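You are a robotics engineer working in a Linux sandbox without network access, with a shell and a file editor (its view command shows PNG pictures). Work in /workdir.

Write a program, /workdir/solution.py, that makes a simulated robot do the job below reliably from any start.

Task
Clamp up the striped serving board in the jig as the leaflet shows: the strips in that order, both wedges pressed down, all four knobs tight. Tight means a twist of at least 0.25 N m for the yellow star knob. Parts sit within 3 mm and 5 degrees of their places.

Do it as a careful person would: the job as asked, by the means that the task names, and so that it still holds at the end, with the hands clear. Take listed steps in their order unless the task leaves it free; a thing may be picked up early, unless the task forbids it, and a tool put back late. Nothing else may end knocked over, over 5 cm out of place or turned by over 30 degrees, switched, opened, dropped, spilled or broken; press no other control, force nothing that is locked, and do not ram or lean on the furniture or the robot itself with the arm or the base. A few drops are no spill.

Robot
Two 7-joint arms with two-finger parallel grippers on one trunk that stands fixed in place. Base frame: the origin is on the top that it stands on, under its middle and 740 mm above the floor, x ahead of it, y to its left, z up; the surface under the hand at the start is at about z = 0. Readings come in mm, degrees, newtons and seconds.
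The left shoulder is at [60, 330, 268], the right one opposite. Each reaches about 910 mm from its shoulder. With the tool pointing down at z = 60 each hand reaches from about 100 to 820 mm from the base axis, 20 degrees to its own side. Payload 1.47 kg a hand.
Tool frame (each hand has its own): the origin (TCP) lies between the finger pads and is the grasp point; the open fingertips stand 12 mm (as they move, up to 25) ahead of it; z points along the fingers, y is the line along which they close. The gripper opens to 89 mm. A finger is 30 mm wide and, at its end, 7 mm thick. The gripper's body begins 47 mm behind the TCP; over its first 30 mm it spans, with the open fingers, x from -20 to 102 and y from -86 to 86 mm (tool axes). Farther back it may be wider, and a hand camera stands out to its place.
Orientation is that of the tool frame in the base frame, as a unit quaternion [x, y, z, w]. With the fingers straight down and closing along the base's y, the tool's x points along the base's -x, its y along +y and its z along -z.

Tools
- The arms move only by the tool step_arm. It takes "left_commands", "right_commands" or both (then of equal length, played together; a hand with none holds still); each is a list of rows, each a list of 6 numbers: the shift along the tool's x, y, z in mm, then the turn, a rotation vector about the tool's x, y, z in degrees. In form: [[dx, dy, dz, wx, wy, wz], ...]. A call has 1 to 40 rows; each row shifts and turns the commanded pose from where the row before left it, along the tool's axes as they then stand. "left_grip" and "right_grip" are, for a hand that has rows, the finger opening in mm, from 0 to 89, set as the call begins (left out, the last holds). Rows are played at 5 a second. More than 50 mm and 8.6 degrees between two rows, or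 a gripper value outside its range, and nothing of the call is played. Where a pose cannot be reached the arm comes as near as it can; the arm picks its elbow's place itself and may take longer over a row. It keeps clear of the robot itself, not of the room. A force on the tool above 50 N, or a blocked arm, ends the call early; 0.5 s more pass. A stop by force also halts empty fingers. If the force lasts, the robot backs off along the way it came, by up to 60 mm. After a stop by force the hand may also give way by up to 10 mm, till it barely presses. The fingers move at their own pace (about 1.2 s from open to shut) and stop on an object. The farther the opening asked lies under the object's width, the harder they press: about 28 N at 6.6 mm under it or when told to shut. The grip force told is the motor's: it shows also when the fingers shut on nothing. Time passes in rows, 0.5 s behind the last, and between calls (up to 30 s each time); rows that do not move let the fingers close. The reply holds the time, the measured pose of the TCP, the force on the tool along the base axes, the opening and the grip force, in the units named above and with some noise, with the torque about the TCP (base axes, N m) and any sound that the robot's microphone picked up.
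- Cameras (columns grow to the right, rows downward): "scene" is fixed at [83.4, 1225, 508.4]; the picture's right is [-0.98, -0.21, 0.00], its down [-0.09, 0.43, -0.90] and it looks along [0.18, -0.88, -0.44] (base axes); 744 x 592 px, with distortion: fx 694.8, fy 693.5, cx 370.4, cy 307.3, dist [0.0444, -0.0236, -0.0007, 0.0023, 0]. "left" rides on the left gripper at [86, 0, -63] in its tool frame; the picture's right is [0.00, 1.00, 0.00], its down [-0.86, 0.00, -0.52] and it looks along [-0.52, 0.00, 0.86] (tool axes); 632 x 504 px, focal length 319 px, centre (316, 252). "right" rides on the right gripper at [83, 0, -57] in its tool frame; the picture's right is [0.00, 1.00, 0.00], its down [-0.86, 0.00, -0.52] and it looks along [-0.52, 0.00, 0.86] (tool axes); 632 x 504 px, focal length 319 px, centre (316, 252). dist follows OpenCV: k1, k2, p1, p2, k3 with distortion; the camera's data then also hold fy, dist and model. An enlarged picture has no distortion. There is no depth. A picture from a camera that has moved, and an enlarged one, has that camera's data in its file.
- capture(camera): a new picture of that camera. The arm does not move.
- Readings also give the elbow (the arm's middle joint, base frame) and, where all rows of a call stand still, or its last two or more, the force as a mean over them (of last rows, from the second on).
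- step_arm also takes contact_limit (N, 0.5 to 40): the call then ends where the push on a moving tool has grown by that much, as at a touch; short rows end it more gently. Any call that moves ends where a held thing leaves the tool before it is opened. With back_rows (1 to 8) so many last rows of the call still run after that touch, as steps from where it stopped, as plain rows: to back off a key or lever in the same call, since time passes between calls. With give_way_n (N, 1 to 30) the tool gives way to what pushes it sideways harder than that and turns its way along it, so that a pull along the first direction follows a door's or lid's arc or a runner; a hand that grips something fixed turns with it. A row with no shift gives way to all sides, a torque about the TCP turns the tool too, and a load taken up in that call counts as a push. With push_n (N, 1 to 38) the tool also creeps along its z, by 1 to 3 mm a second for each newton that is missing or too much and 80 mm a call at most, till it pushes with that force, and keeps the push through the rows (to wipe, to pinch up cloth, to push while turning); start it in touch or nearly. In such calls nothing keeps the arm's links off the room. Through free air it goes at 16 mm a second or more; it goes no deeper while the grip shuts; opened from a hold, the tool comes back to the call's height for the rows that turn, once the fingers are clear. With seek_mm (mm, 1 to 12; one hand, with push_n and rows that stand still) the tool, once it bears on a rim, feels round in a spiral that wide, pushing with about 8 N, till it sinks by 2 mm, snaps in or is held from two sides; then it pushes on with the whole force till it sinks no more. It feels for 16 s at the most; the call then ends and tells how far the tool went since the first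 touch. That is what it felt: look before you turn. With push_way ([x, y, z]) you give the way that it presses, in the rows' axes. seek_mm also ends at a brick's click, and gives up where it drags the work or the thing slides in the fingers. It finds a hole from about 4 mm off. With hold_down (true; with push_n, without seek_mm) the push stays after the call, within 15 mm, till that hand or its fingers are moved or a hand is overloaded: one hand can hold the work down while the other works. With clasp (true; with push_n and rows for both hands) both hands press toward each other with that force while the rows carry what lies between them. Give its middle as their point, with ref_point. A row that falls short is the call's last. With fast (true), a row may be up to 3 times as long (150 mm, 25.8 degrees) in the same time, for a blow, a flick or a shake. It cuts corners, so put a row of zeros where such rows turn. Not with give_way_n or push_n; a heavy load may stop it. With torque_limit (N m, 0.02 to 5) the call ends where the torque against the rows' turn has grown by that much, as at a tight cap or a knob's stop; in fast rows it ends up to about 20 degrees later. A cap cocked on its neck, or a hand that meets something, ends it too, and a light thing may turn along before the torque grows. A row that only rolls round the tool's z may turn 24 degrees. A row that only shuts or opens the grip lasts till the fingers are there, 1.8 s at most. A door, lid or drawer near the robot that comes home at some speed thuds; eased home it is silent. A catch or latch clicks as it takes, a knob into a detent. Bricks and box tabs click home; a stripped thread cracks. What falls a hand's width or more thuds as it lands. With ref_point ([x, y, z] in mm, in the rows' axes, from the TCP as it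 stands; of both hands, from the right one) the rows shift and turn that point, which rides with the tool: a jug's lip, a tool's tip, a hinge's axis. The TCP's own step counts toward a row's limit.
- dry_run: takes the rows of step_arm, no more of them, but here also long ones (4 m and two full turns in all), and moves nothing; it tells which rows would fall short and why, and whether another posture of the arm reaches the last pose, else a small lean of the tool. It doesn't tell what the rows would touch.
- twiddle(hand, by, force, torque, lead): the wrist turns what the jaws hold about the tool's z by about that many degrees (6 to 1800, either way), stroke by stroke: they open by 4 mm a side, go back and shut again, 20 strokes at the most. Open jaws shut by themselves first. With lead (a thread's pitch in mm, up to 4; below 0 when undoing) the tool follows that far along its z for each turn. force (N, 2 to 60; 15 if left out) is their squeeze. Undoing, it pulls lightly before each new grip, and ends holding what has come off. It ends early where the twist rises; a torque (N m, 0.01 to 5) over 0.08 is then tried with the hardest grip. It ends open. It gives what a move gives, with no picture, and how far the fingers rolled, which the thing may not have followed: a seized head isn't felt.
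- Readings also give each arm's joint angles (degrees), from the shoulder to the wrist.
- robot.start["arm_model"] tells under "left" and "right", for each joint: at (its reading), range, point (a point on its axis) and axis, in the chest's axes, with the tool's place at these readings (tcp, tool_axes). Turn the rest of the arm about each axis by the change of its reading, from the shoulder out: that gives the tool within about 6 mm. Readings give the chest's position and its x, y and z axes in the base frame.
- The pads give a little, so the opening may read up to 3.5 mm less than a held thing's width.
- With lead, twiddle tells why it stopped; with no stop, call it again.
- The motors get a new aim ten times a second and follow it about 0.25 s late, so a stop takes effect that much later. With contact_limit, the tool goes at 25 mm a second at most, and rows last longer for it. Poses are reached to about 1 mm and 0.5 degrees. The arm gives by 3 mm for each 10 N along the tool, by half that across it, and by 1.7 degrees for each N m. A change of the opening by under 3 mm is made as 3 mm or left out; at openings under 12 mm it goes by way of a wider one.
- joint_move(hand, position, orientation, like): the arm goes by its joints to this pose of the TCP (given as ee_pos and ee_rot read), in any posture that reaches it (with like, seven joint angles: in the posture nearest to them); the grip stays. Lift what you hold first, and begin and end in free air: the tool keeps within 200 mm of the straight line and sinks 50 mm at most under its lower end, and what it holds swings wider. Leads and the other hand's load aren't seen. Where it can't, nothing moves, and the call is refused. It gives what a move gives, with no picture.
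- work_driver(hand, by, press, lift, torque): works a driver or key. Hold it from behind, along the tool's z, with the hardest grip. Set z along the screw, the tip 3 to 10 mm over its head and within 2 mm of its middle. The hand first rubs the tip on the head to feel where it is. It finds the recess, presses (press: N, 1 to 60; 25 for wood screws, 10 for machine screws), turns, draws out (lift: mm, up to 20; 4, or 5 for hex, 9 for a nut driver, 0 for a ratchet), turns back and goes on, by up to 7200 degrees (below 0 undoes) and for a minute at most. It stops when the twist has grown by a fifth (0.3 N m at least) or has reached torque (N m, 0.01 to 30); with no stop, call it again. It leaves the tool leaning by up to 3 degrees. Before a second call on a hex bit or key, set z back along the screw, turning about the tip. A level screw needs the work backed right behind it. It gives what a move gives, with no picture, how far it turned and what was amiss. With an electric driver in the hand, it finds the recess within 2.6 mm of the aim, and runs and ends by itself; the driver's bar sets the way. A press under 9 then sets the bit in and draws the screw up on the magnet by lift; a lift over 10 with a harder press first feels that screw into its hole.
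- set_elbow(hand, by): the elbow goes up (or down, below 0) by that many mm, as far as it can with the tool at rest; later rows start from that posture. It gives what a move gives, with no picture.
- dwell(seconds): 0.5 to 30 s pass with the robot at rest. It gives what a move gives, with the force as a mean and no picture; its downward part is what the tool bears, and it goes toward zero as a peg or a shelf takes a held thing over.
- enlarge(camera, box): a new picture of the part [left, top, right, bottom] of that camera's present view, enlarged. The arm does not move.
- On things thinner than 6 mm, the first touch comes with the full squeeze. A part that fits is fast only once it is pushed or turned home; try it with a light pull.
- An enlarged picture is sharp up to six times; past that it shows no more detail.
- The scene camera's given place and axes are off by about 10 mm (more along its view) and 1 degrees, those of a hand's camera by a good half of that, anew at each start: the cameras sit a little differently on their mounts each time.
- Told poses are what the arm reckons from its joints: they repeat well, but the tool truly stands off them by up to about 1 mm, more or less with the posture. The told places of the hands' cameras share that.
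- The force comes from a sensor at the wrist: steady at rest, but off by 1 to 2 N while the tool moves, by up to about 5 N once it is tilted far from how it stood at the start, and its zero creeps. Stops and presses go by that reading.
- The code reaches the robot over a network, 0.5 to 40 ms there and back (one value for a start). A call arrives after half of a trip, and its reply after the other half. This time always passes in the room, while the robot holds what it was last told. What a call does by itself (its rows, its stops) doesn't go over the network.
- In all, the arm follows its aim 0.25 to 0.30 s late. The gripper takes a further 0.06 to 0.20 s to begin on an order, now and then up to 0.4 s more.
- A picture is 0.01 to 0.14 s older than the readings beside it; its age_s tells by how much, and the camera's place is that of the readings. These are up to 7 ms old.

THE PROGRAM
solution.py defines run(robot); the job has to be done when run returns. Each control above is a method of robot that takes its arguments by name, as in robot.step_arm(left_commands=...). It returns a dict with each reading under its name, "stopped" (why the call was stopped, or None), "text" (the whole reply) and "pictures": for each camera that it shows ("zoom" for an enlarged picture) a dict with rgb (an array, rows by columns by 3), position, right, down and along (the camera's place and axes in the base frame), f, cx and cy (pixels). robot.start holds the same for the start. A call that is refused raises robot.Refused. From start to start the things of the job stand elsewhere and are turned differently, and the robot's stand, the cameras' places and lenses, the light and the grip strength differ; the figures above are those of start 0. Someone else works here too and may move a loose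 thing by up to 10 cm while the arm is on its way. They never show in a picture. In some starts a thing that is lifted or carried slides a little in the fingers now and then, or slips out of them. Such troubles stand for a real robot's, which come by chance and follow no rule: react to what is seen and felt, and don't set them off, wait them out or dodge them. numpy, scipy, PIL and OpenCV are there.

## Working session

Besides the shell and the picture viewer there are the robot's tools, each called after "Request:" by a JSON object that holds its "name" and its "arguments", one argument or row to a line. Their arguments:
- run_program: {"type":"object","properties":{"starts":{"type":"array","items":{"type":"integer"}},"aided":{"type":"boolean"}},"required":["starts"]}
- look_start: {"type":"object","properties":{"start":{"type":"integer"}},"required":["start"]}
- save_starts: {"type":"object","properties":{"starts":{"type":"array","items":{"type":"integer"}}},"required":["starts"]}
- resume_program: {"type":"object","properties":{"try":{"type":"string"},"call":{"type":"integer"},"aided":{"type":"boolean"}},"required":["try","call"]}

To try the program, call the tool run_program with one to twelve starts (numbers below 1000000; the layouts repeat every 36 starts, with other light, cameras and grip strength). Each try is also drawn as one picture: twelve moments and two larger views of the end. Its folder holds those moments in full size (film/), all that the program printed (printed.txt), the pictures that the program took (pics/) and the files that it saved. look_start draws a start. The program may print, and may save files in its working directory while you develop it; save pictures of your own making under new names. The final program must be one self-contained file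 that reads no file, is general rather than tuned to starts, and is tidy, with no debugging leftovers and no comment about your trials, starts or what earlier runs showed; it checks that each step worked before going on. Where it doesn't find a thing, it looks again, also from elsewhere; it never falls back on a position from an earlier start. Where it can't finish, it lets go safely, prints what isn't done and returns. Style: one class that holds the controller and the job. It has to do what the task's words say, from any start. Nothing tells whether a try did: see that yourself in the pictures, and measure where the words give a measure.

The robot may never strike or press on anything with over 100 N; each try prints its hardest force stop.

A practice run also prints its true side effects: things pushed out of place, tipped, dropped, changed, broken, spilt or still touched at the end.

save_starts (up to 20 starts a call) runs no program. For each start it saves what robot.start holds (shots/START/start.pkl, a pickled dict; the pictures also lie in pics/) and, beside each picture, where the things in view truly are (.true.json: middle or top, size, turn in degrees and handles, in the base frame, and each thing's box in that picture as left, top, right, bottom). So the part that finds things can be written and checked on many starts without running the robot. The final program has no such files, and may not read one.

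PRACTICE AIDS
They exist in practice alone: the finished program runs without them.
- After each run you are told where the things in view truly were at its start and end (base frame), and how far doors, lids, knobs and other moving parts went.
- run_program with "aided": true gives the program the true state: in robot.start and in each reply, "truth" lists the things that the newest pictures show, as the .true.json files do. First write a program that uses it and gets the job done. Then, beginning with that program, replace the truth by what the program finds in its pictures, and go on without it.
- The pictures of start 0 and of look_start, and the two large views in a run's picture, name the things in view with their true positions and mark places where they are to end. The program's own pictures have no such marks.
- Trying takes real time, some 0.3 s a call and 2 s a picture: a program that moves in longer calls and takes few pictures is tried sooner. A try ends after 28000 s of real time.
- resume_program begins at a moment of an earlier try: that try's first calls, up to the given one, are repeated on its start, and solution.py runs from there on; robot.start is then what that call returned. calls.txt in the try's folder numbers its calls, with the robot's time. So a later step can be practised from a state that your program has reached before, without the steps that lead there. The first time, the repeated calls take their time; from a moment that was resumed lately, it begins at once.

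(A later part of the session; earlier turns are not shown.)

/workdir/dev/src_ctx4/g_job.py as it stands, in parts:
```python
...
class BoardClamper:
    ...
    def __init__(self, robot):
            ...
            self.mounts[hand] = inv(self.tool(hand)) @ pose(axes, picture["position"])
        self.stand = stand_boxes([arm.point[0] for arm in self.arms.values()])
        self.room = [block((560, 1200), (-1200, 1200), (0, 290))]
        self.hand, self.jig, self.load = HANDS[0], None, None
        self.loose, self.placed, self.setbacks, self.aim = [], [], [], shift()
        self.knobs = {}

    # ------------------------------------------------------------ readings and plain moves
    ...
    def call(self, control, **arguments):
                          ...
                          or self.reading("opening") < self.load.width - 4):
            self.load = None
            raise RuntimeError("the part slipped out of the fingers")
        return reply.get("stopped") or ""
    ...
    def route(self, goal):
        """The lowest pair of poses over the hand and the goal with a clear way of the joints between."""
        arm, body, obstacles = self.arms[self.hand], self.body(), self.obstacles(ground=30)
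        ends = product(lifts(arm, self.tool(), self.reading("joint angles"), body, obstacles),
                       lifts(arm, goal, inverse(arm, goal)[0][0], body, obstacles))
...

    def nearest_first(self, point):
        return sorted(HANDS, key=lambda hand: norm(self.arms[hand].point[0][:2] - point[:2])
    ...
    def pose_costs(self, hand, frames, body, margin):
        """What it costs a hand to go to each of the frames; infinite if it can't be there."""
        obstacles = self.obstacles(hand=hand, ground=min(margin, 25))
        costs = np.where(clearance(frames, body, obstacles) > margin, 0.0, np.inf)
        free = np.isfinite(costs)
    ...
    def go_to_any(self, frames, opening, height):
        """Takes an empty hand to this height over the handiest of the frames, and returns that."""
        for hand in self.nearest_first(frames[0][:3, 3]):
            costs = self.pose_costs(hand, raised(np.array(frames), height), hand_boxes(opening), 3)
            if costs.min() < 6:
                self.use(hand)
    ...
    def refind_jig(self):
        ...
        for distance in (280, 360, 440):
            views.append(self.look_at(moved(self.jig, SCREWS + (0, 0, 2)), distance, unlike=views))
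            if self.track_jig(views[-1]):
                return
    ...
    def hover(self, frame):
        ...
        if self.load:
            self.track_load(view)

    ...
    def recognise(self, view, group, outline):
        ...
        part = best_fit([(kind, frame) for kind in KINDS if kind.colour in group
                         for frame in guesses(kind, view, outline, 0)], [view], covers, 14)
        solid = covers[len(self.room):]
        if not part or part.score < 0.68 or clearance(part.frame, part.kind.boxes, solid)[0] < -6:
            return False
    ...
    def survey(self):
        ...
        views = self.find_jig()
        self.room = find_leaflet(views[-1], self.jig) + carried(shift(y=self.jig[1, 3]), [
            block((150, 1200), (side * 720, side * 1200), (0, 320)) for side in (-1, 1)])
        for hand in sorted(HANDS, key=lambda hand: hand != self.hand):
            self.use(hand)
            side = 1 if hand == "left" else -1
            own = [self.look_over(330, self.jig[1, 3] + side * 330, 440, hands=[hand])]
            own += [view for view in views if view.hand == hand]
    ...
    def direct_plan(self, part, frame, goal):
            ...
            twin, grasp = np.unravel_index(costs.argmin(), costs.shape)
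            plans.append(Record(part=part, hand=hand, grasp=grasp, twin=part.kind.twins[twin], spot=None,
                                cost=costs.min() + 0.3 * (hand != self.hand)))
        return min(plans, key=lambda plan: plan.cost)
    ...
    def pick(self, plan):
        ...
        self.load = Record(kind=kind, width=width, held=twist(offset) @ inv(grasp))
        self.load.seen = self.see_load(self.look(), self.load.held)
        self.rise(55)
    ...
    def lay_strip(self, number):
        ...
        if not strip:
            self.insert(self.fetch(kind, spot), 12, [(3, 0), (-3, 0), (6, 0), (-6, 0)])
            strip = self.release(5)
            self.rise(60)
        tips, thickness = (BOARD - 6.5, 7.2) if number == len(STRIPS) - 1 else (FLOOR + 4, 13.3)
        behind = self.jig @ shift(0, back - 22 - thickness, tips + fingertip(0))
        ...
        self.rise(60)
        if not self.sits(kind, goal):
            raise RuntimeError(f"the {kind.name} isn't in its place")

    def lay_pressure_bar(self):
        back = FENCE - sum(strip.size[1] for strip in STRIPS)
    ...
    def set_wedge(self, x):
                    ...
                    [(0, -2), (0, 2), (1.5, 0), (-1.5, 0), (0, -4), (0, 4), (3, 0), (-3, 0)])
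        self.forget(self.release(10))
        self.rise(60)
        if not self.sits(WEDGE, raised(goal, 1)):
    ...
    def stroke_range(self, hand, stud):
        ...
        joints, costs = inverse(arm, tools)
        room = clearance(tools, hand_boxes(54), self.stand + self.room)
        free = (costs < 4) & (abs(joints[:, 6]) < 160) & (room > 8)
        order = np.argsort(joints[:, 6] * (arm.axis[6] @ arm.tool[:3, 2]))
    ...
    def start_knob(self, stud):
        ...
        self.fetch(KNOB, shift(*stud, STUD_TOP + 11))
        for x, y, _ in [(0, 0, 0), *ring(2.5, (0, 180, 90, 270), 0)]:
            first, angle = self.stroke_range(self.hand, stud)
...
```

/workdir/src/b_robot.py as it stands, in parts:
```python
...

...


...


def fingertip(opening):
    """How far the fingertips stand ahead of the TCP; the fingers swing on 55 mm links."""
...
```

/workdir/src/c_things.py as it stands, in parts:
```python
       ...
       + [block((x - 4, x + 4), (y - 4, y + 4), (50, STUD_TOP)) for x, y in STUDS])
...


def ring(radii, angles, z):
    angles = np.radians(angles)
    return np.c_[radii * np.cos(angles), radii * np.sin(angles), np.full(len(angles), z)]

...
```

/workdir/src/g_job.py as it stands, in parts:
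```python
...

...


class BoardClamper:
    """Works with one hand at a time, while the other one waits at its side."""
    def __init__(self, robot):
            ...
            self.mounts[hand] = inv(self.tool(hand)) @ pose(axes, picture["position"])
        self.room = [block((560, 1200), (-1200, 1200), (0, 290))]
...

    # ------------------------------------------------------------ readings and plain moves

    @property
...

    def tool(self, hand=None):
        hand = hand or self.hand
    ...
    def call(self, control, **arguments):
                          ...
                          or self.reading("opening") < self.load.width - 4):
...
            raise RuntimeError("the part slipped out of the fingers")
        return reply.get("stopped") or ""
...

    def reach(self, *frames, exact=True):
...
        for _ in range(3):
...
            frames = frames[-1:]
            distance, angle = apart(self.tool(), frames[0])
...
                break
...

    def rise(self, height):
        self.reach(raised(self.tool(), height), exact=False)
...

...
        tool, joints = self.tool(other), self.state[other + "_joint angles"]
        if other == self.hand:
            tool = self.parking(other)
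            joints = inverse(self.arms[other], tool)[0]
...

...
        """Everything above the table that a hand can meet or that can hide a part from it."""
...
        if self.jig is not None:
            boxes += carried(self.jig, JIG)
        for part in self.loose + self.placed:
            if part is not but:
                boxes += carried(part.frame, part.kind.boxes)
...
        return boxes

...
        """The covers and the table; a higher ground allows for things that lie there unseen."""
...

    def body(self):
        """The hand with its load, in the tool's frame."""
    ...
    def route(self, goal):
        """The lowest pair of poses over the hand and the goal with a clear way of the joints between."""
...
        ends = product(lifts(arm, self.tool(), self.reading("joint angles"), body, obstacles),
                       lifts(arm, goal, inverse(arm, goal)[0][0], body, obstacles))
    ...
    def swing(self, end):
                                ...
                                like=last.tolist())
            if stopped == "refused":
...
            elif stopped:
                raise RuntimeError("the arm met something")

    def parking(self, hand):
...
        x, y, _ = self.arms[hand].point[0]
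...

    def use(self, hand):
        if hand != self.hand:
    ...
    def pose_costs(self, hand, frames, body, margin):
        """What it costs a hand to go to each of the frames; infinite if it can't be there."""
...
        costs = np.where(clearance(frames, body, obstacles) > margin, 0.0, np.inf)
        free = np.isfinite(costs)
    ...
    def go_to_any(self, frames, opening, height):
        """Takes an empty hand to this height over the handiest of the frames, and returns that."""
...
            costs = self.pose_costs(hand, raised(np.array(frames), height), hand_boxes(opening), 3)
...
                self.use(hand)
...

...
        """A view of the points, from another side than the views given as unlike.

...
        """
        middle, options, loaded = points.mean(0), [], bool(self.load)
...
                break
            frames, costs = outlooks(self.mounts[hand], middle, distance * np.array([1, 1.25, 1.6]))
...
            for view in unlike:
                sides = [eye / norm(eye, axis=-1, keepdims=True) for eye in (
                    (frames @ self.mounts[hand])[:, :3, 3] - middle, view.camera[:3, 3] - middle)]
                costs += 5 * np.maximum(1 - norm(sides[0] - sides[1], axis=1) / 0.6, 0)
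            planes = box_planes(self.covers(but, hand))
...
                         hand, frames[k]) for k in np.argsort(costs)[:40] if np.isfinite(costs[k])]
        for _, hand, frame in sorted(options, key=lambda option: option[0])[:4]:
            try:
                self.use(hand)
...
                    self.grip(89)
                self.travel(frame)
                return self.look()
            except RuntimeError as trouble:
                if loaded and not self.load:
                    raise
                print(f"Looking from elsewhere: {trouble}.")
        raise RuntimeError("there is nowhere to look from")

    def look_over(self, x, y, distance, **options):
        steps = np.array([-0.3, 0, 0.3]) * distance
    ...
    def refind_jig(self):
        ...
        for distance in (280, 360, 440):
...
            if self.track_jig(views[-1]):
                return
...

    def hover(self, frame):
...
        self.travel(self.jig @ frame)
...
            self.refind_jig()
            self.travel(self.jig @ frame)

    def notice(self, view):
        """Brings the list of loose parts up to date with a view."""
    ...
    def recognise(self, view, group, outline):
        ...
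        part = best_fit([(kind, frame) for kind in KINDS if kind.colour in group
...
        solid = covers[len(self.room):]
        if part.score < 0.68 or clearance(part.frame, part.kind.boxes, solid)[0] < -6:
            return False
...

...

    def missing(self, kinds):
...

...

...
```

```bash
cd /workdir; python3 - <<'E'
s=open('src/g_job.py').read()
def method(name,new):
    """replace a method (or delete it)"""
    global s
    a=s.index('    def %s(self'%name)
    import re
    m=re.compile(r'\n\n(    def |    # ---|    @|\ndef )').search(s,a); b=m.start()+2
    s=s[:a]+(new.strip('\n')+'\n\n' if new else '')+s[b:]
def sub(a,b):
    global s
    assert s.count(a)==1,(a,s.count(a)); s=s.replace(a,b)
sub('''        self.stand = stand_boxes([arm.point[0] for arm in self.arms.values()])
        self.room = [block((560, 1200), (-1200, 1200), (0, 290))]
        self.hand, self.jig, self.load = HANDS[0], None, None
        self.loose, self.placed, self.setbacks, self.aim = [], [], [], shift()
        self.knobs = {}
''','''        self.room = [block((560, 1200), (-1200, 1200), (0, 290))]
        self.hand, self.loads, self.aim, self.setbacks = HANDS[0], {}, shift(), []
        self.jig, self.loose, self.placed, self.knobs = None, [], [], {}
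''')
sub('''    def tool(self, hand=None):''','''    @property
    def load(self):
        return self.loads.get(self.hand)

    def tool(self, hand=None):''')
sub('''            self.load = None
            raise RuntimeError("the part slipped''','''            del self.loads[self.hand]
            raise RuntimeError("the part slipped''')
method('reach','''
    def reach(self, *frames, exact=True):
        """Moves through free air to the last of the frames; where it can't, it backs off."""
        start = frames[-2] if len(frames) > 1 else self.tool()
        for _ in range(3):
            free = self.move(*frames)
            frames = frames[-1:]
            distance, angle = apart(self.tool(), frames[0])
            if not free or max(distance, 2 * angle) < (1.5 if exact else 6) or distance > 40:
                break
        if not free or distance > 6 or angle > 3:
            if apart(self.tool(), start)[0] < 150:
                self.move(start)
            raise RuntimeError("the arm fell short" if free else "the arm met something")
''')
method('covers','''
    def surroundings(self, hand, margin=0):
        """The room and the rest of the robot, as they stand while this hand works."""
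        other = other_hand(hand)
        tool, joints = self.tool(other), self.state[other + "_joint angles"]
        if other == self.hand:
            tool = self.parking(other)
            joints = inverse(self.arms[other], tool)[0]
        return (self.room + stand_boxes([arm.point[0] for arm in self.arms.values()], margin)
                + arm_boxes(self.arms[other], joints, margin)
                + grown(carried(tool, hand_boxes(self.state[other + "_opening"])), margin))

    def covers(self, but=None, hand=None, margin=0):
        """Everything above the table that a hand can meet or that can hide a part from it."""
        boxes = self.surroundings(hand or self.hand, margin)
        if self.jig is not None:
            boxes += carried(self.jig, JIG)
        for part in self.loose + self.placed:
            if part is not but:
                boxes += carried(part.frame, part.kind.boxes)
        for holder, load in self.loads.items():
            if holder != self.hand and load is not but:
                boxes += carried(self.tool(holder) @ load.held, load.kind.boxes)
        return boxes
''')
method('obstacles','''
    def obstacles(self, but=None, hand=None, ground=0, margin=SELF_MARGIN):
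        """The covers and the table; a higher ground allows for things that lie there unseen."""
        table = block((-1200, 1200), (-1200, 1200), (-500, ground))
        return self.covers(but, hand, margin) + [table]
''')
sub('''        arm, body, obstacles = self.arms[self.hand], self.body(), self.obstacles(ground=30)
''','''        arm, body = self.arms[self.hand], self.body()
        obstacles = self.obstacles(ground=30, margin=SELF_MARGIN / 2)
''')
sub('''            if stopped == "refused":
                self.reach(*frames[4:-1:4], goal, exact=False)
''','''            if stopped == "refused":
                way = [*frames[4:-1:4], goal]
                rows = rows_along([self.tool(), *way], 200, 45)
                if "fall short" in self.robot.dry_run(**{self.hand + "_commands": rows})["text"]:
                    raise RuntimeError("the robot is in its own way")
                self.reach(*way, exact=False)
''')
method('parking','''
    def parking(self, hand):
        """Out to the side and a little back, where the shoulder's bulge is out of the way."""
        x, y, _ = self.arms[hand].point[0]
        return shift(x, y, 500) @ turn(z=115 * np.sign(y)) @ shift(370) @ downward()
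''')
method('nearest_first','')
sub('''        for hand in self.nearest_first(frames[0][:3, 3]):
            costs = self.pose_costs(hand, raised(np.array(frames), height), hand_boxes(opening), 3)
            if costs.min() < 6:''','''        for hand, limit in ((self.hand, 5), (other_hand(self.hand), 9), (self.hand, 12)):
            costs = self.pose_costs(hand, raised(np.array(frames), height), hand_boxes(opening), 3)
            if costs.min() < limit:''')
sub('''        obstacles = self.obstacles(hand=hand, ground=min(margin, 25))
''','''        obstacles = self.obstacles(hand=hand, ground=min(margin, 25), margin=max(24 - margin, 10))
''')
method('look_at','''
    def look_at(self, points, distance, but=None, unlike=(), stay=False):
        """A view of the points, from another side than the views given as unlike.

        The other hand takes it if it sees much better, unless this one is to stay at work.
        """
        middle, options, loaded = points.mean(0), [], bool(self.load)
        for hand, toll in ((self.hand, 0), (other_hand(self.hand), 3)):
            if toll and (stay or loaded or any(cost < toll + 2 for cost, _, _ in options)):
                break
            frames, costs = outlooks(self.mounts[hand], middle, distance * np.array([1, 1.25, 1.6]))
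            costs += self.pose_costs(hand, frames, self.body() if loaded else hand_boxes(89), 25)
            for view in unlike:
                sides = [eye / norm(eye, axis=-1, keepdims=True) for eye in (
                    (frames @ self.mounts[hand])[:, :3, 3] - middle, view.camera[:3, 3] - middle)]
                costs += 5 * np.maximum(1 - norm(sides[0] - sides[1], axis=1) / 0.6, 0)
            planes = box_planes(self.covers(but, hand))
            options += [(toll + costs[k] + 8 - 8 * self.share_shown(hand, frames[k], points, planes),
                         hand, frames[k]) for k in np.argsort(costs)[:40] if np.isfinite(costs[k])]
        for _, hand, frame in sorted(options, key=lambda option: option[0])[:4]:
            try:
                self.use(hand)
                if not loaded and self.reading("opening") < 85:
                    self.grip(89)
                self.travel(frame)
                return self.look()
            except RuntimeError as trouble:
                if loaded and not self.load:
                    raise
                print(f"Looking from elsewhere: {trouble}.")
        raise RuntimeError("there is nowhere to look from")
''')
sub('''            views.append(self.look_at(moved(self.jig, SCREWS + (0, 0, 2)), distance, unlike=views))
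''','''            screws = moved(self.jig, SCREWS + (0, 0, 2))
            views.append(self.look_at(screws, distance, unlike=views, stay=True))
''')
method('hover','''
    def hover(self, frame):
        """Takes the hand to a pose in the jig's frame and sees that the jig is where it was."""
        self.travel(self.jig @ frame)
        if not self.track_jig(self.look()):
            self.refind_jig()
            self.travel(self.jig @ frame)
''')
sub('''                         for frame in guesses(kind, view, outline, 0)], [view], covers, 14)
        solid = covers[len(self.room):]
        if not part or part.score''','''                         for frame in guesses(kind, view, outline)], [view], covers)
        solid = covers[len(self.room):]
        if part.score''')
method('missing','''
    def surplus(self, kind):
        return sum(part.kind is kind for part in self.loose + self.placed) - kind.count

    def missing(self, kinds):
        return [kind for kind in kinds if self.surplus(kind) < 0]

    def heap_choices(self, kind, view, spot, reach):
        """Guesses for a fallen part, told apart from the listed things of its colour."""
        alike = [box for part in self.loose + self.placed if family(part.kind) == family(kind)
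                 for box in carried(part.frame, part.kind.boxes)]
        frames = heap_guesses(kind, view, spot, reach, self.surroundings(view.hand) + alike)
        return [(kind, frame) for frame in frames]

    def scan(self, x, y, kinds):
        """Looks round a spot for parts on the table, then for these kinds on top of things."""
        view = self.look_over(x, y, 330)
        self.notice(view)
        for kind in kinds:
            if self.missing([kind]):
                for _, frame in self.heap_choices(kind, view, (x, y), 200)[:1]:
                    self.inspect(Record(kind=kind, frame=frame))
''')
method('search','''
    def search(self, kinds):
        """Looks round the table till all parts of these kinds are listed."""
        for part in list(self.loose):
            if (self.surplus(part.kind) > 0 and part.distance > 0
                    and family(part.kind) in map(family, self.missing(kinds))):
                self.inspect(part)
        for x, ys in ((130, (200, -200, 0, 450, -450)), (400, (400, -400, 0))):
            for y in ys:
                if self.missing(kinds):
                    self.scan(x, self.jig[1, 3] + y, kinds)
''')
sub('''        self.room = find_leaflet(views[-1], self.jig) + carried(shift(y=self.jig[1, 3]), [
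            block((150, 1200), (side * 720, side * 1200), (0, 320)) for side in (-1, 1)])
''','''        self.room = find_leaflet(views[-1], self.jig) + carried(shift(y=self.jig[1, 3]), BEYOND)
''')
sub("side * 330, 440, hands=[hand])]","side * 330, 440, stay=True)]")
method('inspect','''
    def inspect(self, part):
        """Looks closely at a loose part, from two sides unless it is plain how it lies."""
        points = moved(part.frame, np.vstack([corners(box) for box in part.kind.boxes]))
        if not any(lies_as(part.kind, part.frame, rest) for rest in part.kind.rests):
            points[:, 2] = np.maximum(points[:, 2], BOARD + 2)
        kinds, views = [kind for kind in KINDS if family(kind) == family(part.kind)], []
        while len(views) < 2:
            views.append(self.look_at(points, 140 + part.kind.size.max() / 2, part, views, bool(views)))
            outline = project(views[-1], moved(part.frame, part.kind.points))
            fit = best_fit([(part.kind, part.frame)] + [
                (kind, frame) for kind in kinds for frame in guesses(kind, views[-1], outline)],
                views, self.covers(part))
            plain = fit.score > 0.8 and any(lies_as(fit.kind, fit.frame, rest) for rest in fit.kind.rests)
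            if plain and fit.kind.long:
                break
        self.forget(part)
        if not plain:
            choices = [choice for kind in self.missing(kinds)
                       for choice in self.heap_choices(kind, views[0], part.frame[:2, 3], 70)]
            aslant = best_fit(choices + [(fit.kind, fit.frame)], views, self.covers(), ASLANT)
            fit = aslant if aslant.score > fit.score + 0.08 else fit
        if fit.score > 0.6:
            fit.distance = 0
            self.loose.append(fit)
        self.notice(views[-1])
''')
method('sits','''
    def check(self, kind, goal, slack):
        """Sees that a part of this kind is at its place in the jig, and lists it."""
        points = moved(self.jig @ goal, np.vstack([corners(box) for box in kind.boxes]))
        points[:, 2] = max(points[:, 2].max(), BOARD) + 2
        views = []
        while len(views) < 3:
            views.append(self.look_at(points, 260, unlike=views))
            if not self.track_jig(views[-1]):
                self.refind_jig()
            fit = fit_part(kind, self.jig @ goal, views[-1:], self.covers(), 6)
            miss = abs(untwist(inv(self.jig @ goal) @ fit.frame))
            if fit.agreement > 0.6 and (miss < (4, slack, 3, 3, 3, slack)).all():
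                self.placed.append(Record(kind=kind, frame=self.jig @ goal))
                return
        raise RuntimeError(f"the {kind.name} isn't in its place")
''')
sub("cost=costs.min() + 0.3 * (hand != self.hand)))","cost=costs.min() + 0.6 * (hand != self.hand)))")
sub('''            plans.append(Record(part=part, hand=hand, grasp=grasp, twin=part.kind.twins[twin], spot=None,
''','''            plans.append(Record(part=part, hand=hand, grasp=grasp, twin=part.kind.twins[twin],
''')
method('free_spots','''
    def free_spots(self, part, rest):
        """Frames on the table where a part could lie with room round it, handy ones first."""
        places = product(range(160, 521, 30), self.jig[1, 3] + np.arange(-540, 541, 30))
        turns = np.array([turn(z=yaw) @ rest for yaw in range(0, 360, 30)])
        frames = np.concatenate([shift(x, y) @ turns for x, y in places])
        room = clearance(frames, part.kind.boxes, self.covers(part, margin=SELF_MARGIN))
        costs = norm(frames[:, :2, 3] - (330, self.jig[1, 3] / 2), axis=1) / 8 - np.minimum(room, 45)
        spots = []
        for k in np.argsort(costs):
            if room[k] > 20 and all(np.dot(apart(frames[k], spot), (1, 1.5)) > 100 for spot in spots):
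                spots.append(frames[k])
                if len(spots) == 20:
                    break
        return spots
''')
method('relay_plan','''
    def relay_plan(self, part, goal, rest):
        """The best way to lay a part down elsewhere in this rest, with an eye to its goal."""
        best = Record(cost=np.inf)
        picks = {hand: self.pick_costs(hand, part, part.frame) for hand in HANDS}
        obstacles = {hand: self.obstacles(part, hand) for hand in HANDS}
        for spot in self.free_spots(part, rest):
            ways = [(grasp_costs(self.arms[hand], part.kind, spot @ twin, obstacles[hand], picks[hand], 7),
                     hand, twin) for hand, twin in product(HANDS, part.kind.twins)]
            costs, hand, twin = min(ways, key=lambda way: way[0].min())
            if costs.min() < best.cost - 4:
                cost = costs.min() + min(self.direct_plan(part, spot, goal).cost, 20) + 3
                if cost < best.cost:
                    best = Record(part=part, hand=hand, grasp=costs.argmin(), spot=spot @ twin, cost=cost)
            if best.cost < 9:
                break
        return best

    def aside_plan(self, part):
        """The best way just to take a part up; a bar by its end, which leaves room for a hand-over."""
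        toll = 4 * (abs(part.kind.grasps.frame[:, 0, 3]) < 55) * part.kind.long
        costs = np.array([self.pick_costs(hand, part, part.frame) + toll for hand in HANDS])
        hand, grasp = np.unravel_index(costs.argmin(), costs.shape)
        return Record(part=part, hand=HANDS[hand], grasp=grasp, cost=costs.min() + 30)
''')
method('plan','''
    def plan(self, kind, goal):
        """What to do next to get a part of this kind to its goal; one on top of things goes first."""
        parts = [part for part in self.loose if part.kind is kind]
        parts = [part for part in parts
                 if not any(lies_as(kind, part.frame, rest) for rest in kind.rests)] or parts
        if not parts:
            raise RuntimeError(f"no {kind.name} is to be seen")
        plans = [self.direct_plan(part, part.frame, goal) for part in parts]
        best = min(plans, key=lambda plan: plan.cost - (plan.part.distance == 0))
        unsure = [plan for plan in plans if plan.part.distance > 0]
        if best.cost < 7 or unsure:
            return best if best.cost < 7 else min(unsure, key=lambda plan: plan.cost)
        neighbours = [other for other in self.loose if other.kind in PARTS and any(
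            clearance(part.frame, kind.boxes, carried(other.frame, other.kind.boxes))[0] < 25
            for part in parts)]
        ways = [(self.relay_plan(part, goal, rest) for part in parts)
                for rest in kind.rests[:1 if kind.long else None]]
        for way in ways + [map(self.aside_plan, neighbours)]:
            best = min([best, *way], key=lambda plan: plan.cost)
            if np.isfinite(best.cost):
                return best
        raise RuntimeError(f"no {kind.name} can be taken")
''')
method('pick','''
    def take(self, part, number):
        """Shuts the fingers on a part with one of its kind's grasps, after a last look."""
        kind = part.kind
        grasp, width = kind.grasps.frame[number], kind.grasps.width[number]
        room = clearance(withdrawn(part.frame @ grasp, 8), hand_boxes(width + 7),
                         self.obstacles(part, margin=0))[0]
        self.grip(width + 7 + 2 * np.clip(room - 3, 0, 5))
        self.travel(withdrawn(part.frame @ grasp, 55))
        fit = fit_part(kind, part.frame, [self.look()], self.covers(part), 6, (4, 4, 0.3, 0.2, 0.2, 4))
        part.distance = np.inf
        if fit.agreement < 0.6:
            raise RuntimeError(f"the {kind.name} isn't where it was seen")
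        part.frame = fit.frame
        self.reach(withdrawn(part.frame @ grasp, 40))
        if self.feel(part.frame @ grasp, 6, 25) > 3:
            raise RuntimeError("the fingers met something")
        self.grip(width - 8)
        if abs(self.reading("opening") - width) > 2.5:
            raise RuntimeError(f"the fingers didn't shut on the {kind.name}")
        offset = untwist(inv(self.tool()) @ part.frame @ grasp) * (1, 0, 1, 0, 1, 0)
        self.forget(part)
        self.loads[self.hand] = Record(kind=kind, width=width, held=twist(offset) @ inv(grasp))
''')
method('release','''
    def release(self, spare, height=60):
        """Opens the fingers by this much and takes them away from the load."""
        self.grip(self.loads.pop(self.hand).width + spare)
        self.reach(withdrawn(self.tool(), height), exact=False)
''')
method('see_load','')
method('track_load','')
method('put_down','''
    def put_down(self, spot):
        target, kind = spot @ inv(self.load.held), self.load.kind
        self.travel(raised(target, 55))
        if self.feel(raised(target, -5), 5, 25) > 15:
            raise RuntimeError("something lies in the way")
        self.loose.append(Record(kind=kind, frame=spot, distance=np.inf))
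        self.release(12)

    def put_aside(self):
        """Lays the load on a free spot, its usual way up if the grasp allows that."""
        load = self.load
        for rest in load.kind.rests:
            spots = np.reshape([spot @ twin for spot in self.free_spots(load, rest)
                                for twin in load.kind.twins], (-1, 4, 4))
            tools = raised(spots @ inv(load.held), 8)
            costs = (self.pose_costs(self.hand, tools, hand_boxes(load.width + 12), 3)
                     + np.where(tools[:, 2, 2] < -0.55, 1 + tools[:, 2, 2], np.inf))
            if np.isfinite(costs).any():
                return self.put_down(spots[costs.argmin()])
        raise RuntimeError(f"there is nowhere to put the {load.kind.name}")

    def hand_over(self):
        """Passes a bar that lay on its side to the other hand, which grips its other two faces."""
        giver, taker, load, kind = self.hand, other_hand(self.hand), self.load, self.load.kind
        lean = turn(x=-45 * np.sign(self.arms[giver].point[0][1]))
        tools = np.array([shift(380, 0, 250) @ turn(z=yaw) @ lean @ downward(camera)
                          @ shift(*-load.held[:3, 3]) for yaw in (0, -25, 25) for camera in (0, 180)])
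        usual = kind.rests[0] @ np.array(kind.twins)[:, None] @ kind.grasps.frame
        grasps = np.where(usual[..., 2, 2].min(0) < -0.95, kind.grasps.cost, np.inf)
        obstacles, body = self.obstacles(hand=taker), grown(hand_boxes(load.width + 20), 30)
        costs = np.array([
            grasp_costs(self.arms[taker], kind, tool @ load.held, obstacles + carried(tool, body),
                        grasps + cost + self.blame(taker, tool @ load.held @ kind.grasps.frame), 17)
            for tool, cost in zip(tools, self.pose_costs(giver, tools, self.body(), 20))])
        if np.isinf(costs.min()):
            raise RuntimeError(f"the {kind.name} can't be handed over")
        meeting, grasp = np.unravel_index(costs.argmin(), costs.shape)
        self.travel(tools[meeting])
        load.frame, self.hand = self.tool() @ load.held, taker
        self.take(load, grasp)
        self.hand = giver
        self.release(20)
        self.use(taker)
''')
method('fetch','''
    def fetch(self, kind, goal):
        """Brings a part over its goal in the jig; returns the goal turned as the part is held."""
        for _ in range(16):
            if not any(part.kind is kind for part in self.loose):
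                self.search([kind])
            plan = self.plan(kind, goal)
            part = plan.part
            if np.isfinite(plan.cost):
                self.use(plan.hand)
            if part.distance > 0:
                self.inspect(part)
                continue
            self.take(part, plan.grasp)
            self.rise(55)
            if hasattr(plan, "twin"):
                self.hover(raised(goal @ plan.twin @ inv(self.load.held), 70))
                return goal @ plan.twin
            if hasattr(plan, "spot"):
                self.put_down(plan.spot)
                continue
            if part.kind.long and abs(self.load.held[1, 2]) > 0.7:
                self.hand_over()
            self.put_aside()
        raise RuntimeError(f"the {kind.name} couldn't be brought to the jig")
''')
method('insert','''
    def insert(self, goal, depth, offsets):
        """Lowers the load to its goal; where it catches within that depth, tries beside it."""
        height = depth + 12
        for x, y in [(0, 0), *offsets]:
            target = self.jig @ shift(x, y) @ goal @ inv(self.load.held)
            self.reach(raised(target, height))
            height = self.feel(raised(target, -4), 5, depth + 8) - 4
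            if height < 7:
                return
            self.rise(5)
            height = max(height + 5, depth)
        raise RuntimeError(f"the {self.load.kind.name} doesn't go in")
''')
method('recover','''
    def recover(self):
        """Gets the hands clear and empty after something went wrong, and looks for lost parts."""
        if not self.load:
            self.grip(self.reading("opening") + 8)
        self.move(withdrawn(self.tool(), np.clip(150 - self.tool()[2, 3], 30, 150)))
        x, y = self.tool()[:2, 3]
        for hand in sorted(self.loads, key=lambda hand: hand != self.hand):
            self.use(hand)
            self.put_aside()
        if self.jig is not None:
            self.scan(x, y, PARTS)
            self.search(PARTS)
''')
sub('''            self.insert(self.fetch(kind, spot), 12, [(3, 0), (-3, 0), (6, 0), (-6, 0)])
            strip = self.release(5)
            self.rise(60)
''','''            self.insert(self.fetch(kind, spot), 12, ALONG_RAILS)
            self.release(5)
''')
sub('''        if not self.sits(kind, goal):
            raise RuntimeError(f"the {kind.name} isn't in its place")

    def lay_pressure''','''        self.check(kind, goal, 2.5)

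    def lay_pressure''')
method('lay_pressure_bar','''
    def lay_pressure_bar(self):
        back = FENCE - sum(strip.size[1] for strip in STRIPS)
        goal = shift(0, back - 10, FLOOR + 12)
        self.insert(self.fetch(PRESSURE_BAR, shift(y=-6) @ goal), 12, ALONG_RAILS)
        self.reach(raised(self.tool(), 2))
        self.feel(shift(*10 * self.jig[:3, 1]) @ self.tool(), 8, 12)
        self.release(12)
        self.check(PRESSURE_BAR, goal, 2.5)
''')
method('set_wedge','''
    def set_wedge(self, x):
        goal = shift(x, -78.5, 58)
        self.insert(self.fetch(WEDGE, shift(0, -1, 4) @ goal), 30, ROUND_GUIDE)
        self.release(10)
        self.check(WEDGE, raised(goal, 1), 5)
''')
method('lay_oak_bar','''
    def lay_oak_bar(self, x):
        goal = shift(x, 0, BOARD + 9) @ turn(z=90)
        self.insert(self.fetch(OAK, goal), 28, ROUND_STUD)
        self.release(12)
        self.check(OAK, goal, 3)
''')
sub('''        room = clearance(tools, hand_boxes(54), self.stand + self.room)
        free = (costs < 4) & (abs(joints[:, 6]) < 160) & (room > 8)''','''        room = clearance(tools, hand_boxes(54), self.surroundings(hand, SELF_MARGIN))
        free = (costs < 4) & (abs(joints[:, 6]) < 160) & (room > 8)''')
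sub("for x, y, _ in [(0, 0, 0), *ring(2.5, (0, 180, 90, 270), 0)]:","for x, y in [(0, 0), *ROUND_STUD]:")
sub("        self.forget(self.release(10))\n        self.knobs","        self.grip(self.loads.pop(self.hand).width + 10)\n        self.knobs")
sub('''            self.grip(46)
            self.hover(raised(frame, 70))
''','''            self.hover(raised(frame, 70))
            self.grip(46)
''')
sub('''            if limit and knob.turned >= limit:
                return
''','''            if limit and knob.turned >= limit:
                return self.rise(50)
''')
sub('''            if not free and knob.turned > 1500:
                return
''','''            if not free and knob.turned > 1500:
                return self.rise(50)
''')
sub('''torque=0.4, lead=PITCH):
                return
''','''torque=0.4, lead=PITCH):
                return self.rise(50)
''')
method('attempt','''
    def attempt(self, name, step, *arguments):
        """Does a step, and tidies up and tries again where it goes wrong; false if it stays undone."""
        for setbacks in range(7):
            try:
                if setbacks:
                    self.recover()
                step(*arguments)
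                return True
            except RuntimeError as trouble:
                print(f"{name}: {trouble}.")
                self.setbacks.append((self.hand, self.aim))
        return False

    def finish(self):
        """Lets go of whatever is held, on top of what lies under it if need be, and stands back."""
        for self.hand in sorted(HANDS, key=lambda hand: hand != self.hand):
            if self.load:
                self.feel(raised(self.tool(), -self.tool()[2, 3]), 4, 120)
                self.release(12)
            self.travel(self.parking(self.hand))
''')
method('work','''
    def work(self):
        steps = self.steps()
        while steps and self.attempt(*steps[0]):
            steps.pop(0)
        if steps:
            print("Not done:", "; ".join(step[0].lower() for step in steps))
        self.attempt("Standing back", self.finish)
''')
sub('''class BoardClamper:''','''# Where to try next, in the jig's frame, when a part catches on its way in.
ALONG_RAILS = [(x, 0) for x in (3, -3, 6, -6, 9, -9)]
ROUND_GUIDE = [(0, -2), (0, 2), (1.5, 0), (-1.5, 0), (0, -4), (0, 4), (3, 0), (-3, 0), (0, -6), (0, 6)]
ROUND_STUD = np.vstack([ring(2.5, (90, 270, 30, 210, 150, 330), 0),
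                        ring(5.0, (90, 270, 45, 225, 135, 315, 0, 180), 0)])[:, :2]


class BoardClamper:''')
open('src/g_job.py','w').write(s)
s=open('src/b_robot.py').read()
s=s.replace('''def fingertip(opening):''','''SELF_MARGIN = 20  # the room that the robot keeps between a hand and its other parts


def other_hand(hand):
    return HANDS[hand == HANDS[0]]


def fingertip(opening):''',1)
open('src/b_robot.py','w').write(s)
s=open('src/c_things.py').read()
s=s.replace('''

def ring(''','''# The hands keep off what lies past the table's ends, as seen from the jig, and past its far edge.
BEYOND = ([block((150, 1200), (s * 720, s * 1200), (0, 320)) for s in (-1, 1)]
          + [block((820, 1200), (-1200, 1200), (0, 900))])


def ring(''',1)
open('src/c_things.py','w').write(s)
E
sed -i "s/c.room=carried(shift(605,c.jig\[1,3\])@turn(y=24),\[block((0,200),(-250,250),(0,305))\])/c.room=carried(shift(590,c.jig[1,3])@turn(y=24),[block((0,200),(-232,232),(0,305))])+carried(shift(y=c.jig[1,3]),BEYOND)/; s/'' if p.spot is None else 'RELAY'/'' if hasattr(p,'twin') else 'RELAY' if hasattr(p,'spot') else 'ASIDE'/" dev/t_plan.py
(python3 dev/t_plan.py $(seq 0 17) > /tmp/p0.txt 2>&1 & python3 dev/t_plan.py $(seq 18 35) > /tmp/p1.txt 2>&1; wait); cat /tmp/p0.txt /tmp/p1.txt | cut -d' ' -f1,9- | cut -c1-200
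```

```text
Still running in the background as job /tmp/bash_jobs.1000/940e8f5831fd (pid 6082).
```

```bash
cd /workdir; ls; ls dev src; cat /tmp/bash_jobs.1000/940e8f5831fd/rc 2>/dev/null; echo ---; cat /tmp/p0.txt /tmp/p1.txt | tail -80; wc -l src/*.py; ps aux | grep python | head
```

```text
dev
pics
runs
shots
solution.py
src
start0
dev:
build.sh
cal0.py
hook.py
kin.py
lg.sh
meas.py
meas2.py
mont.py
mounts.pkl
mv.py
off.py
src_ctx4
sv.py
t_det.py
t_jig.py
t_plan.py
t_self.py
tab.py
x_self.py
xlib.py
ylib.py

src:
a_geometry.py
b_robot.py
c_things.py
d_views.py
e_parts.py
f_plans.py
g_job.py
---
0 l1 l1 l1 l1 l1 l1 l1 l0 lRELAY7/37 rASIDE32/23 l1 r1 l1 rASIDE30 lASIDE34/45 - 59s
1 l1 l1 l1 l1 l1 l1 r1 r0 r5/52 rASIDE30/8 r1 r1 r0 r0 r0 - 38s
2 l1 l1 l1 l1/15 l1 l1 l1 l0 l4/37 r5/37 r1 r1 l1 rASIDE30 rASIDE31/15 - 52s
3 l1 l1 l1 l1 l2 l1/15 l1 l0 l5/37 lASIDE30/7 l1 r1 r1 rASIDE30 FAILknob[[160.0, 310.0]] FAILknob[[160.0, 310.0]] 59s
4 l1 l1 l1 l1 l1 l1/15 l1 l0 l4/37 rASIDE30/8 r1 r1 rASIDE31/15 lASIDE31/15 lASIDE32/30 - 69s
5 l1 l1 l1 l1 l1 l1 l1 l0 lRELAY8/37 - l1 r1 lASIDE31/30 rASIDE31/30 lASIDE32/30 - 64s
6 l1 l1 l1 l1 r1 r1 r1 r0 r5/37 lASIDE30/7 r1 r1 r0 r0 FAILknob[[53.0, -248.0]] FAILknob[[53.0, -248.0]] 47s
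7 l1 l1 l1 l1 l1 l2 l1 l0 lASIDE30/8 rASIDE31/23 r1 r1 l1 rASIDE31/15 lASIDE31/30 - 62s
8 l1 l1 l1 l1 l1 l1 l1 l0 lRELAY8/37 rASIDE30/7 r1 r1 rASIDE31/15 lASIDE31/15 rASIDE31/30 - 73s
9 l1 l1 l1 l1 l1 l1/15 r1 r0 l5/37 lASIDE30/8 r1 r2/15 r0 r0 r2 - 35s
10 l1 l1 l1 l1 l1 l1 l1 l0 l4/37 rASIDE30/7 r1 r1 r0 r2 rASIDE31/15 - 39s
18 l1 l1 l1 l1/15 l1 l2 r1 r0 lASIDE30/7 rASIDE30/8 r1 r2/15 r0 r1 rASIDE32/30 - 57s
19 l1 l1 l1 l1/15 l1 l1 l1 r1 r4/37 rASIDE31/8 r1 r1 r0 r0 lASIDE32/30 - 43s
20 l1 l1 l1 l1 l1 l1 l1 l0 l4/37 lASIDE33/23 l1 l1 lASIDE31/15 lASIDE31/30 rASIDE32/30 - 78s
21 l1 l1 l1 l1 l1 l2/15 l1 l0 l5/37 lASIDE32/8 l1 l1 l0 rASIDE31 - - 35s
22 l1 l1 l1 l1/15 l1 l1 l1 r1 rASIDE30/7 lASIDE30/7 r1 r1 r0 l1 lASIDE32/30 - 51s
23 l1 l1 l1 l1 l1 l1 l1 l0 l5/37 rASIDE30/8 r1 r1 r0 r0 l2 - 37s
24 l1 l1 l1 l1 l1 l1 r2 r0 r5/37 lRELAY5/30 r1 r1 r0 r0 rASIDE31/15 - 36s
25 l1 l1 l1 l1 l1 l1 l1 l0 r5/37 r5/37 r1 r1 r0 r0 rASIDE31/15 - 30s
26 l1 l1 l1 l1 l2 l1 l1 l0 l5/37 rASIDE31/23 r1 r1 l1 lASIDE31/15 rASIDE33/45 - 53s
27 l1 l1 l1 l1 l1 l1 l1 l0 r5/37 r5/37 r1 l1 l2 lASIDE32/30 lASIDE32/30 - 46s
28 l1/15 l1 l1/15 l1 l1 l1 r2 r0 r4/37 rASIDE30 r1 r1 r0 r3 - - 31s
29 l1/15 l1 l1 l1 l1 l1 l1 r1 r4/37 r5/37 r1 r1 r0 r0 r2 - 27s
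30 l1 l1 l1 l1 l1 l1/15 r1 r0 r5/37 lASIDE30/90 r1 r1 r0 lASIDE32/30 - - 35s
31 l1 l1 l1 l1 l1 l1 l1/15 r1 r4/37 r5/37 r1 r1 r0 rASIDE31/15 rASIDE31/30 - 43s
  123 src/a_geometry.py
  102 src/b_robot.py
  129 src/c_things.py
  192 src/d_views.py
  184 src/e_parts.py
   77 src/f_plans.py
  871 src/g_job.py
 1678 total
agent     6231  0.0  0.0   4320  2684 ?        S    21:28   0:00 grep python
```

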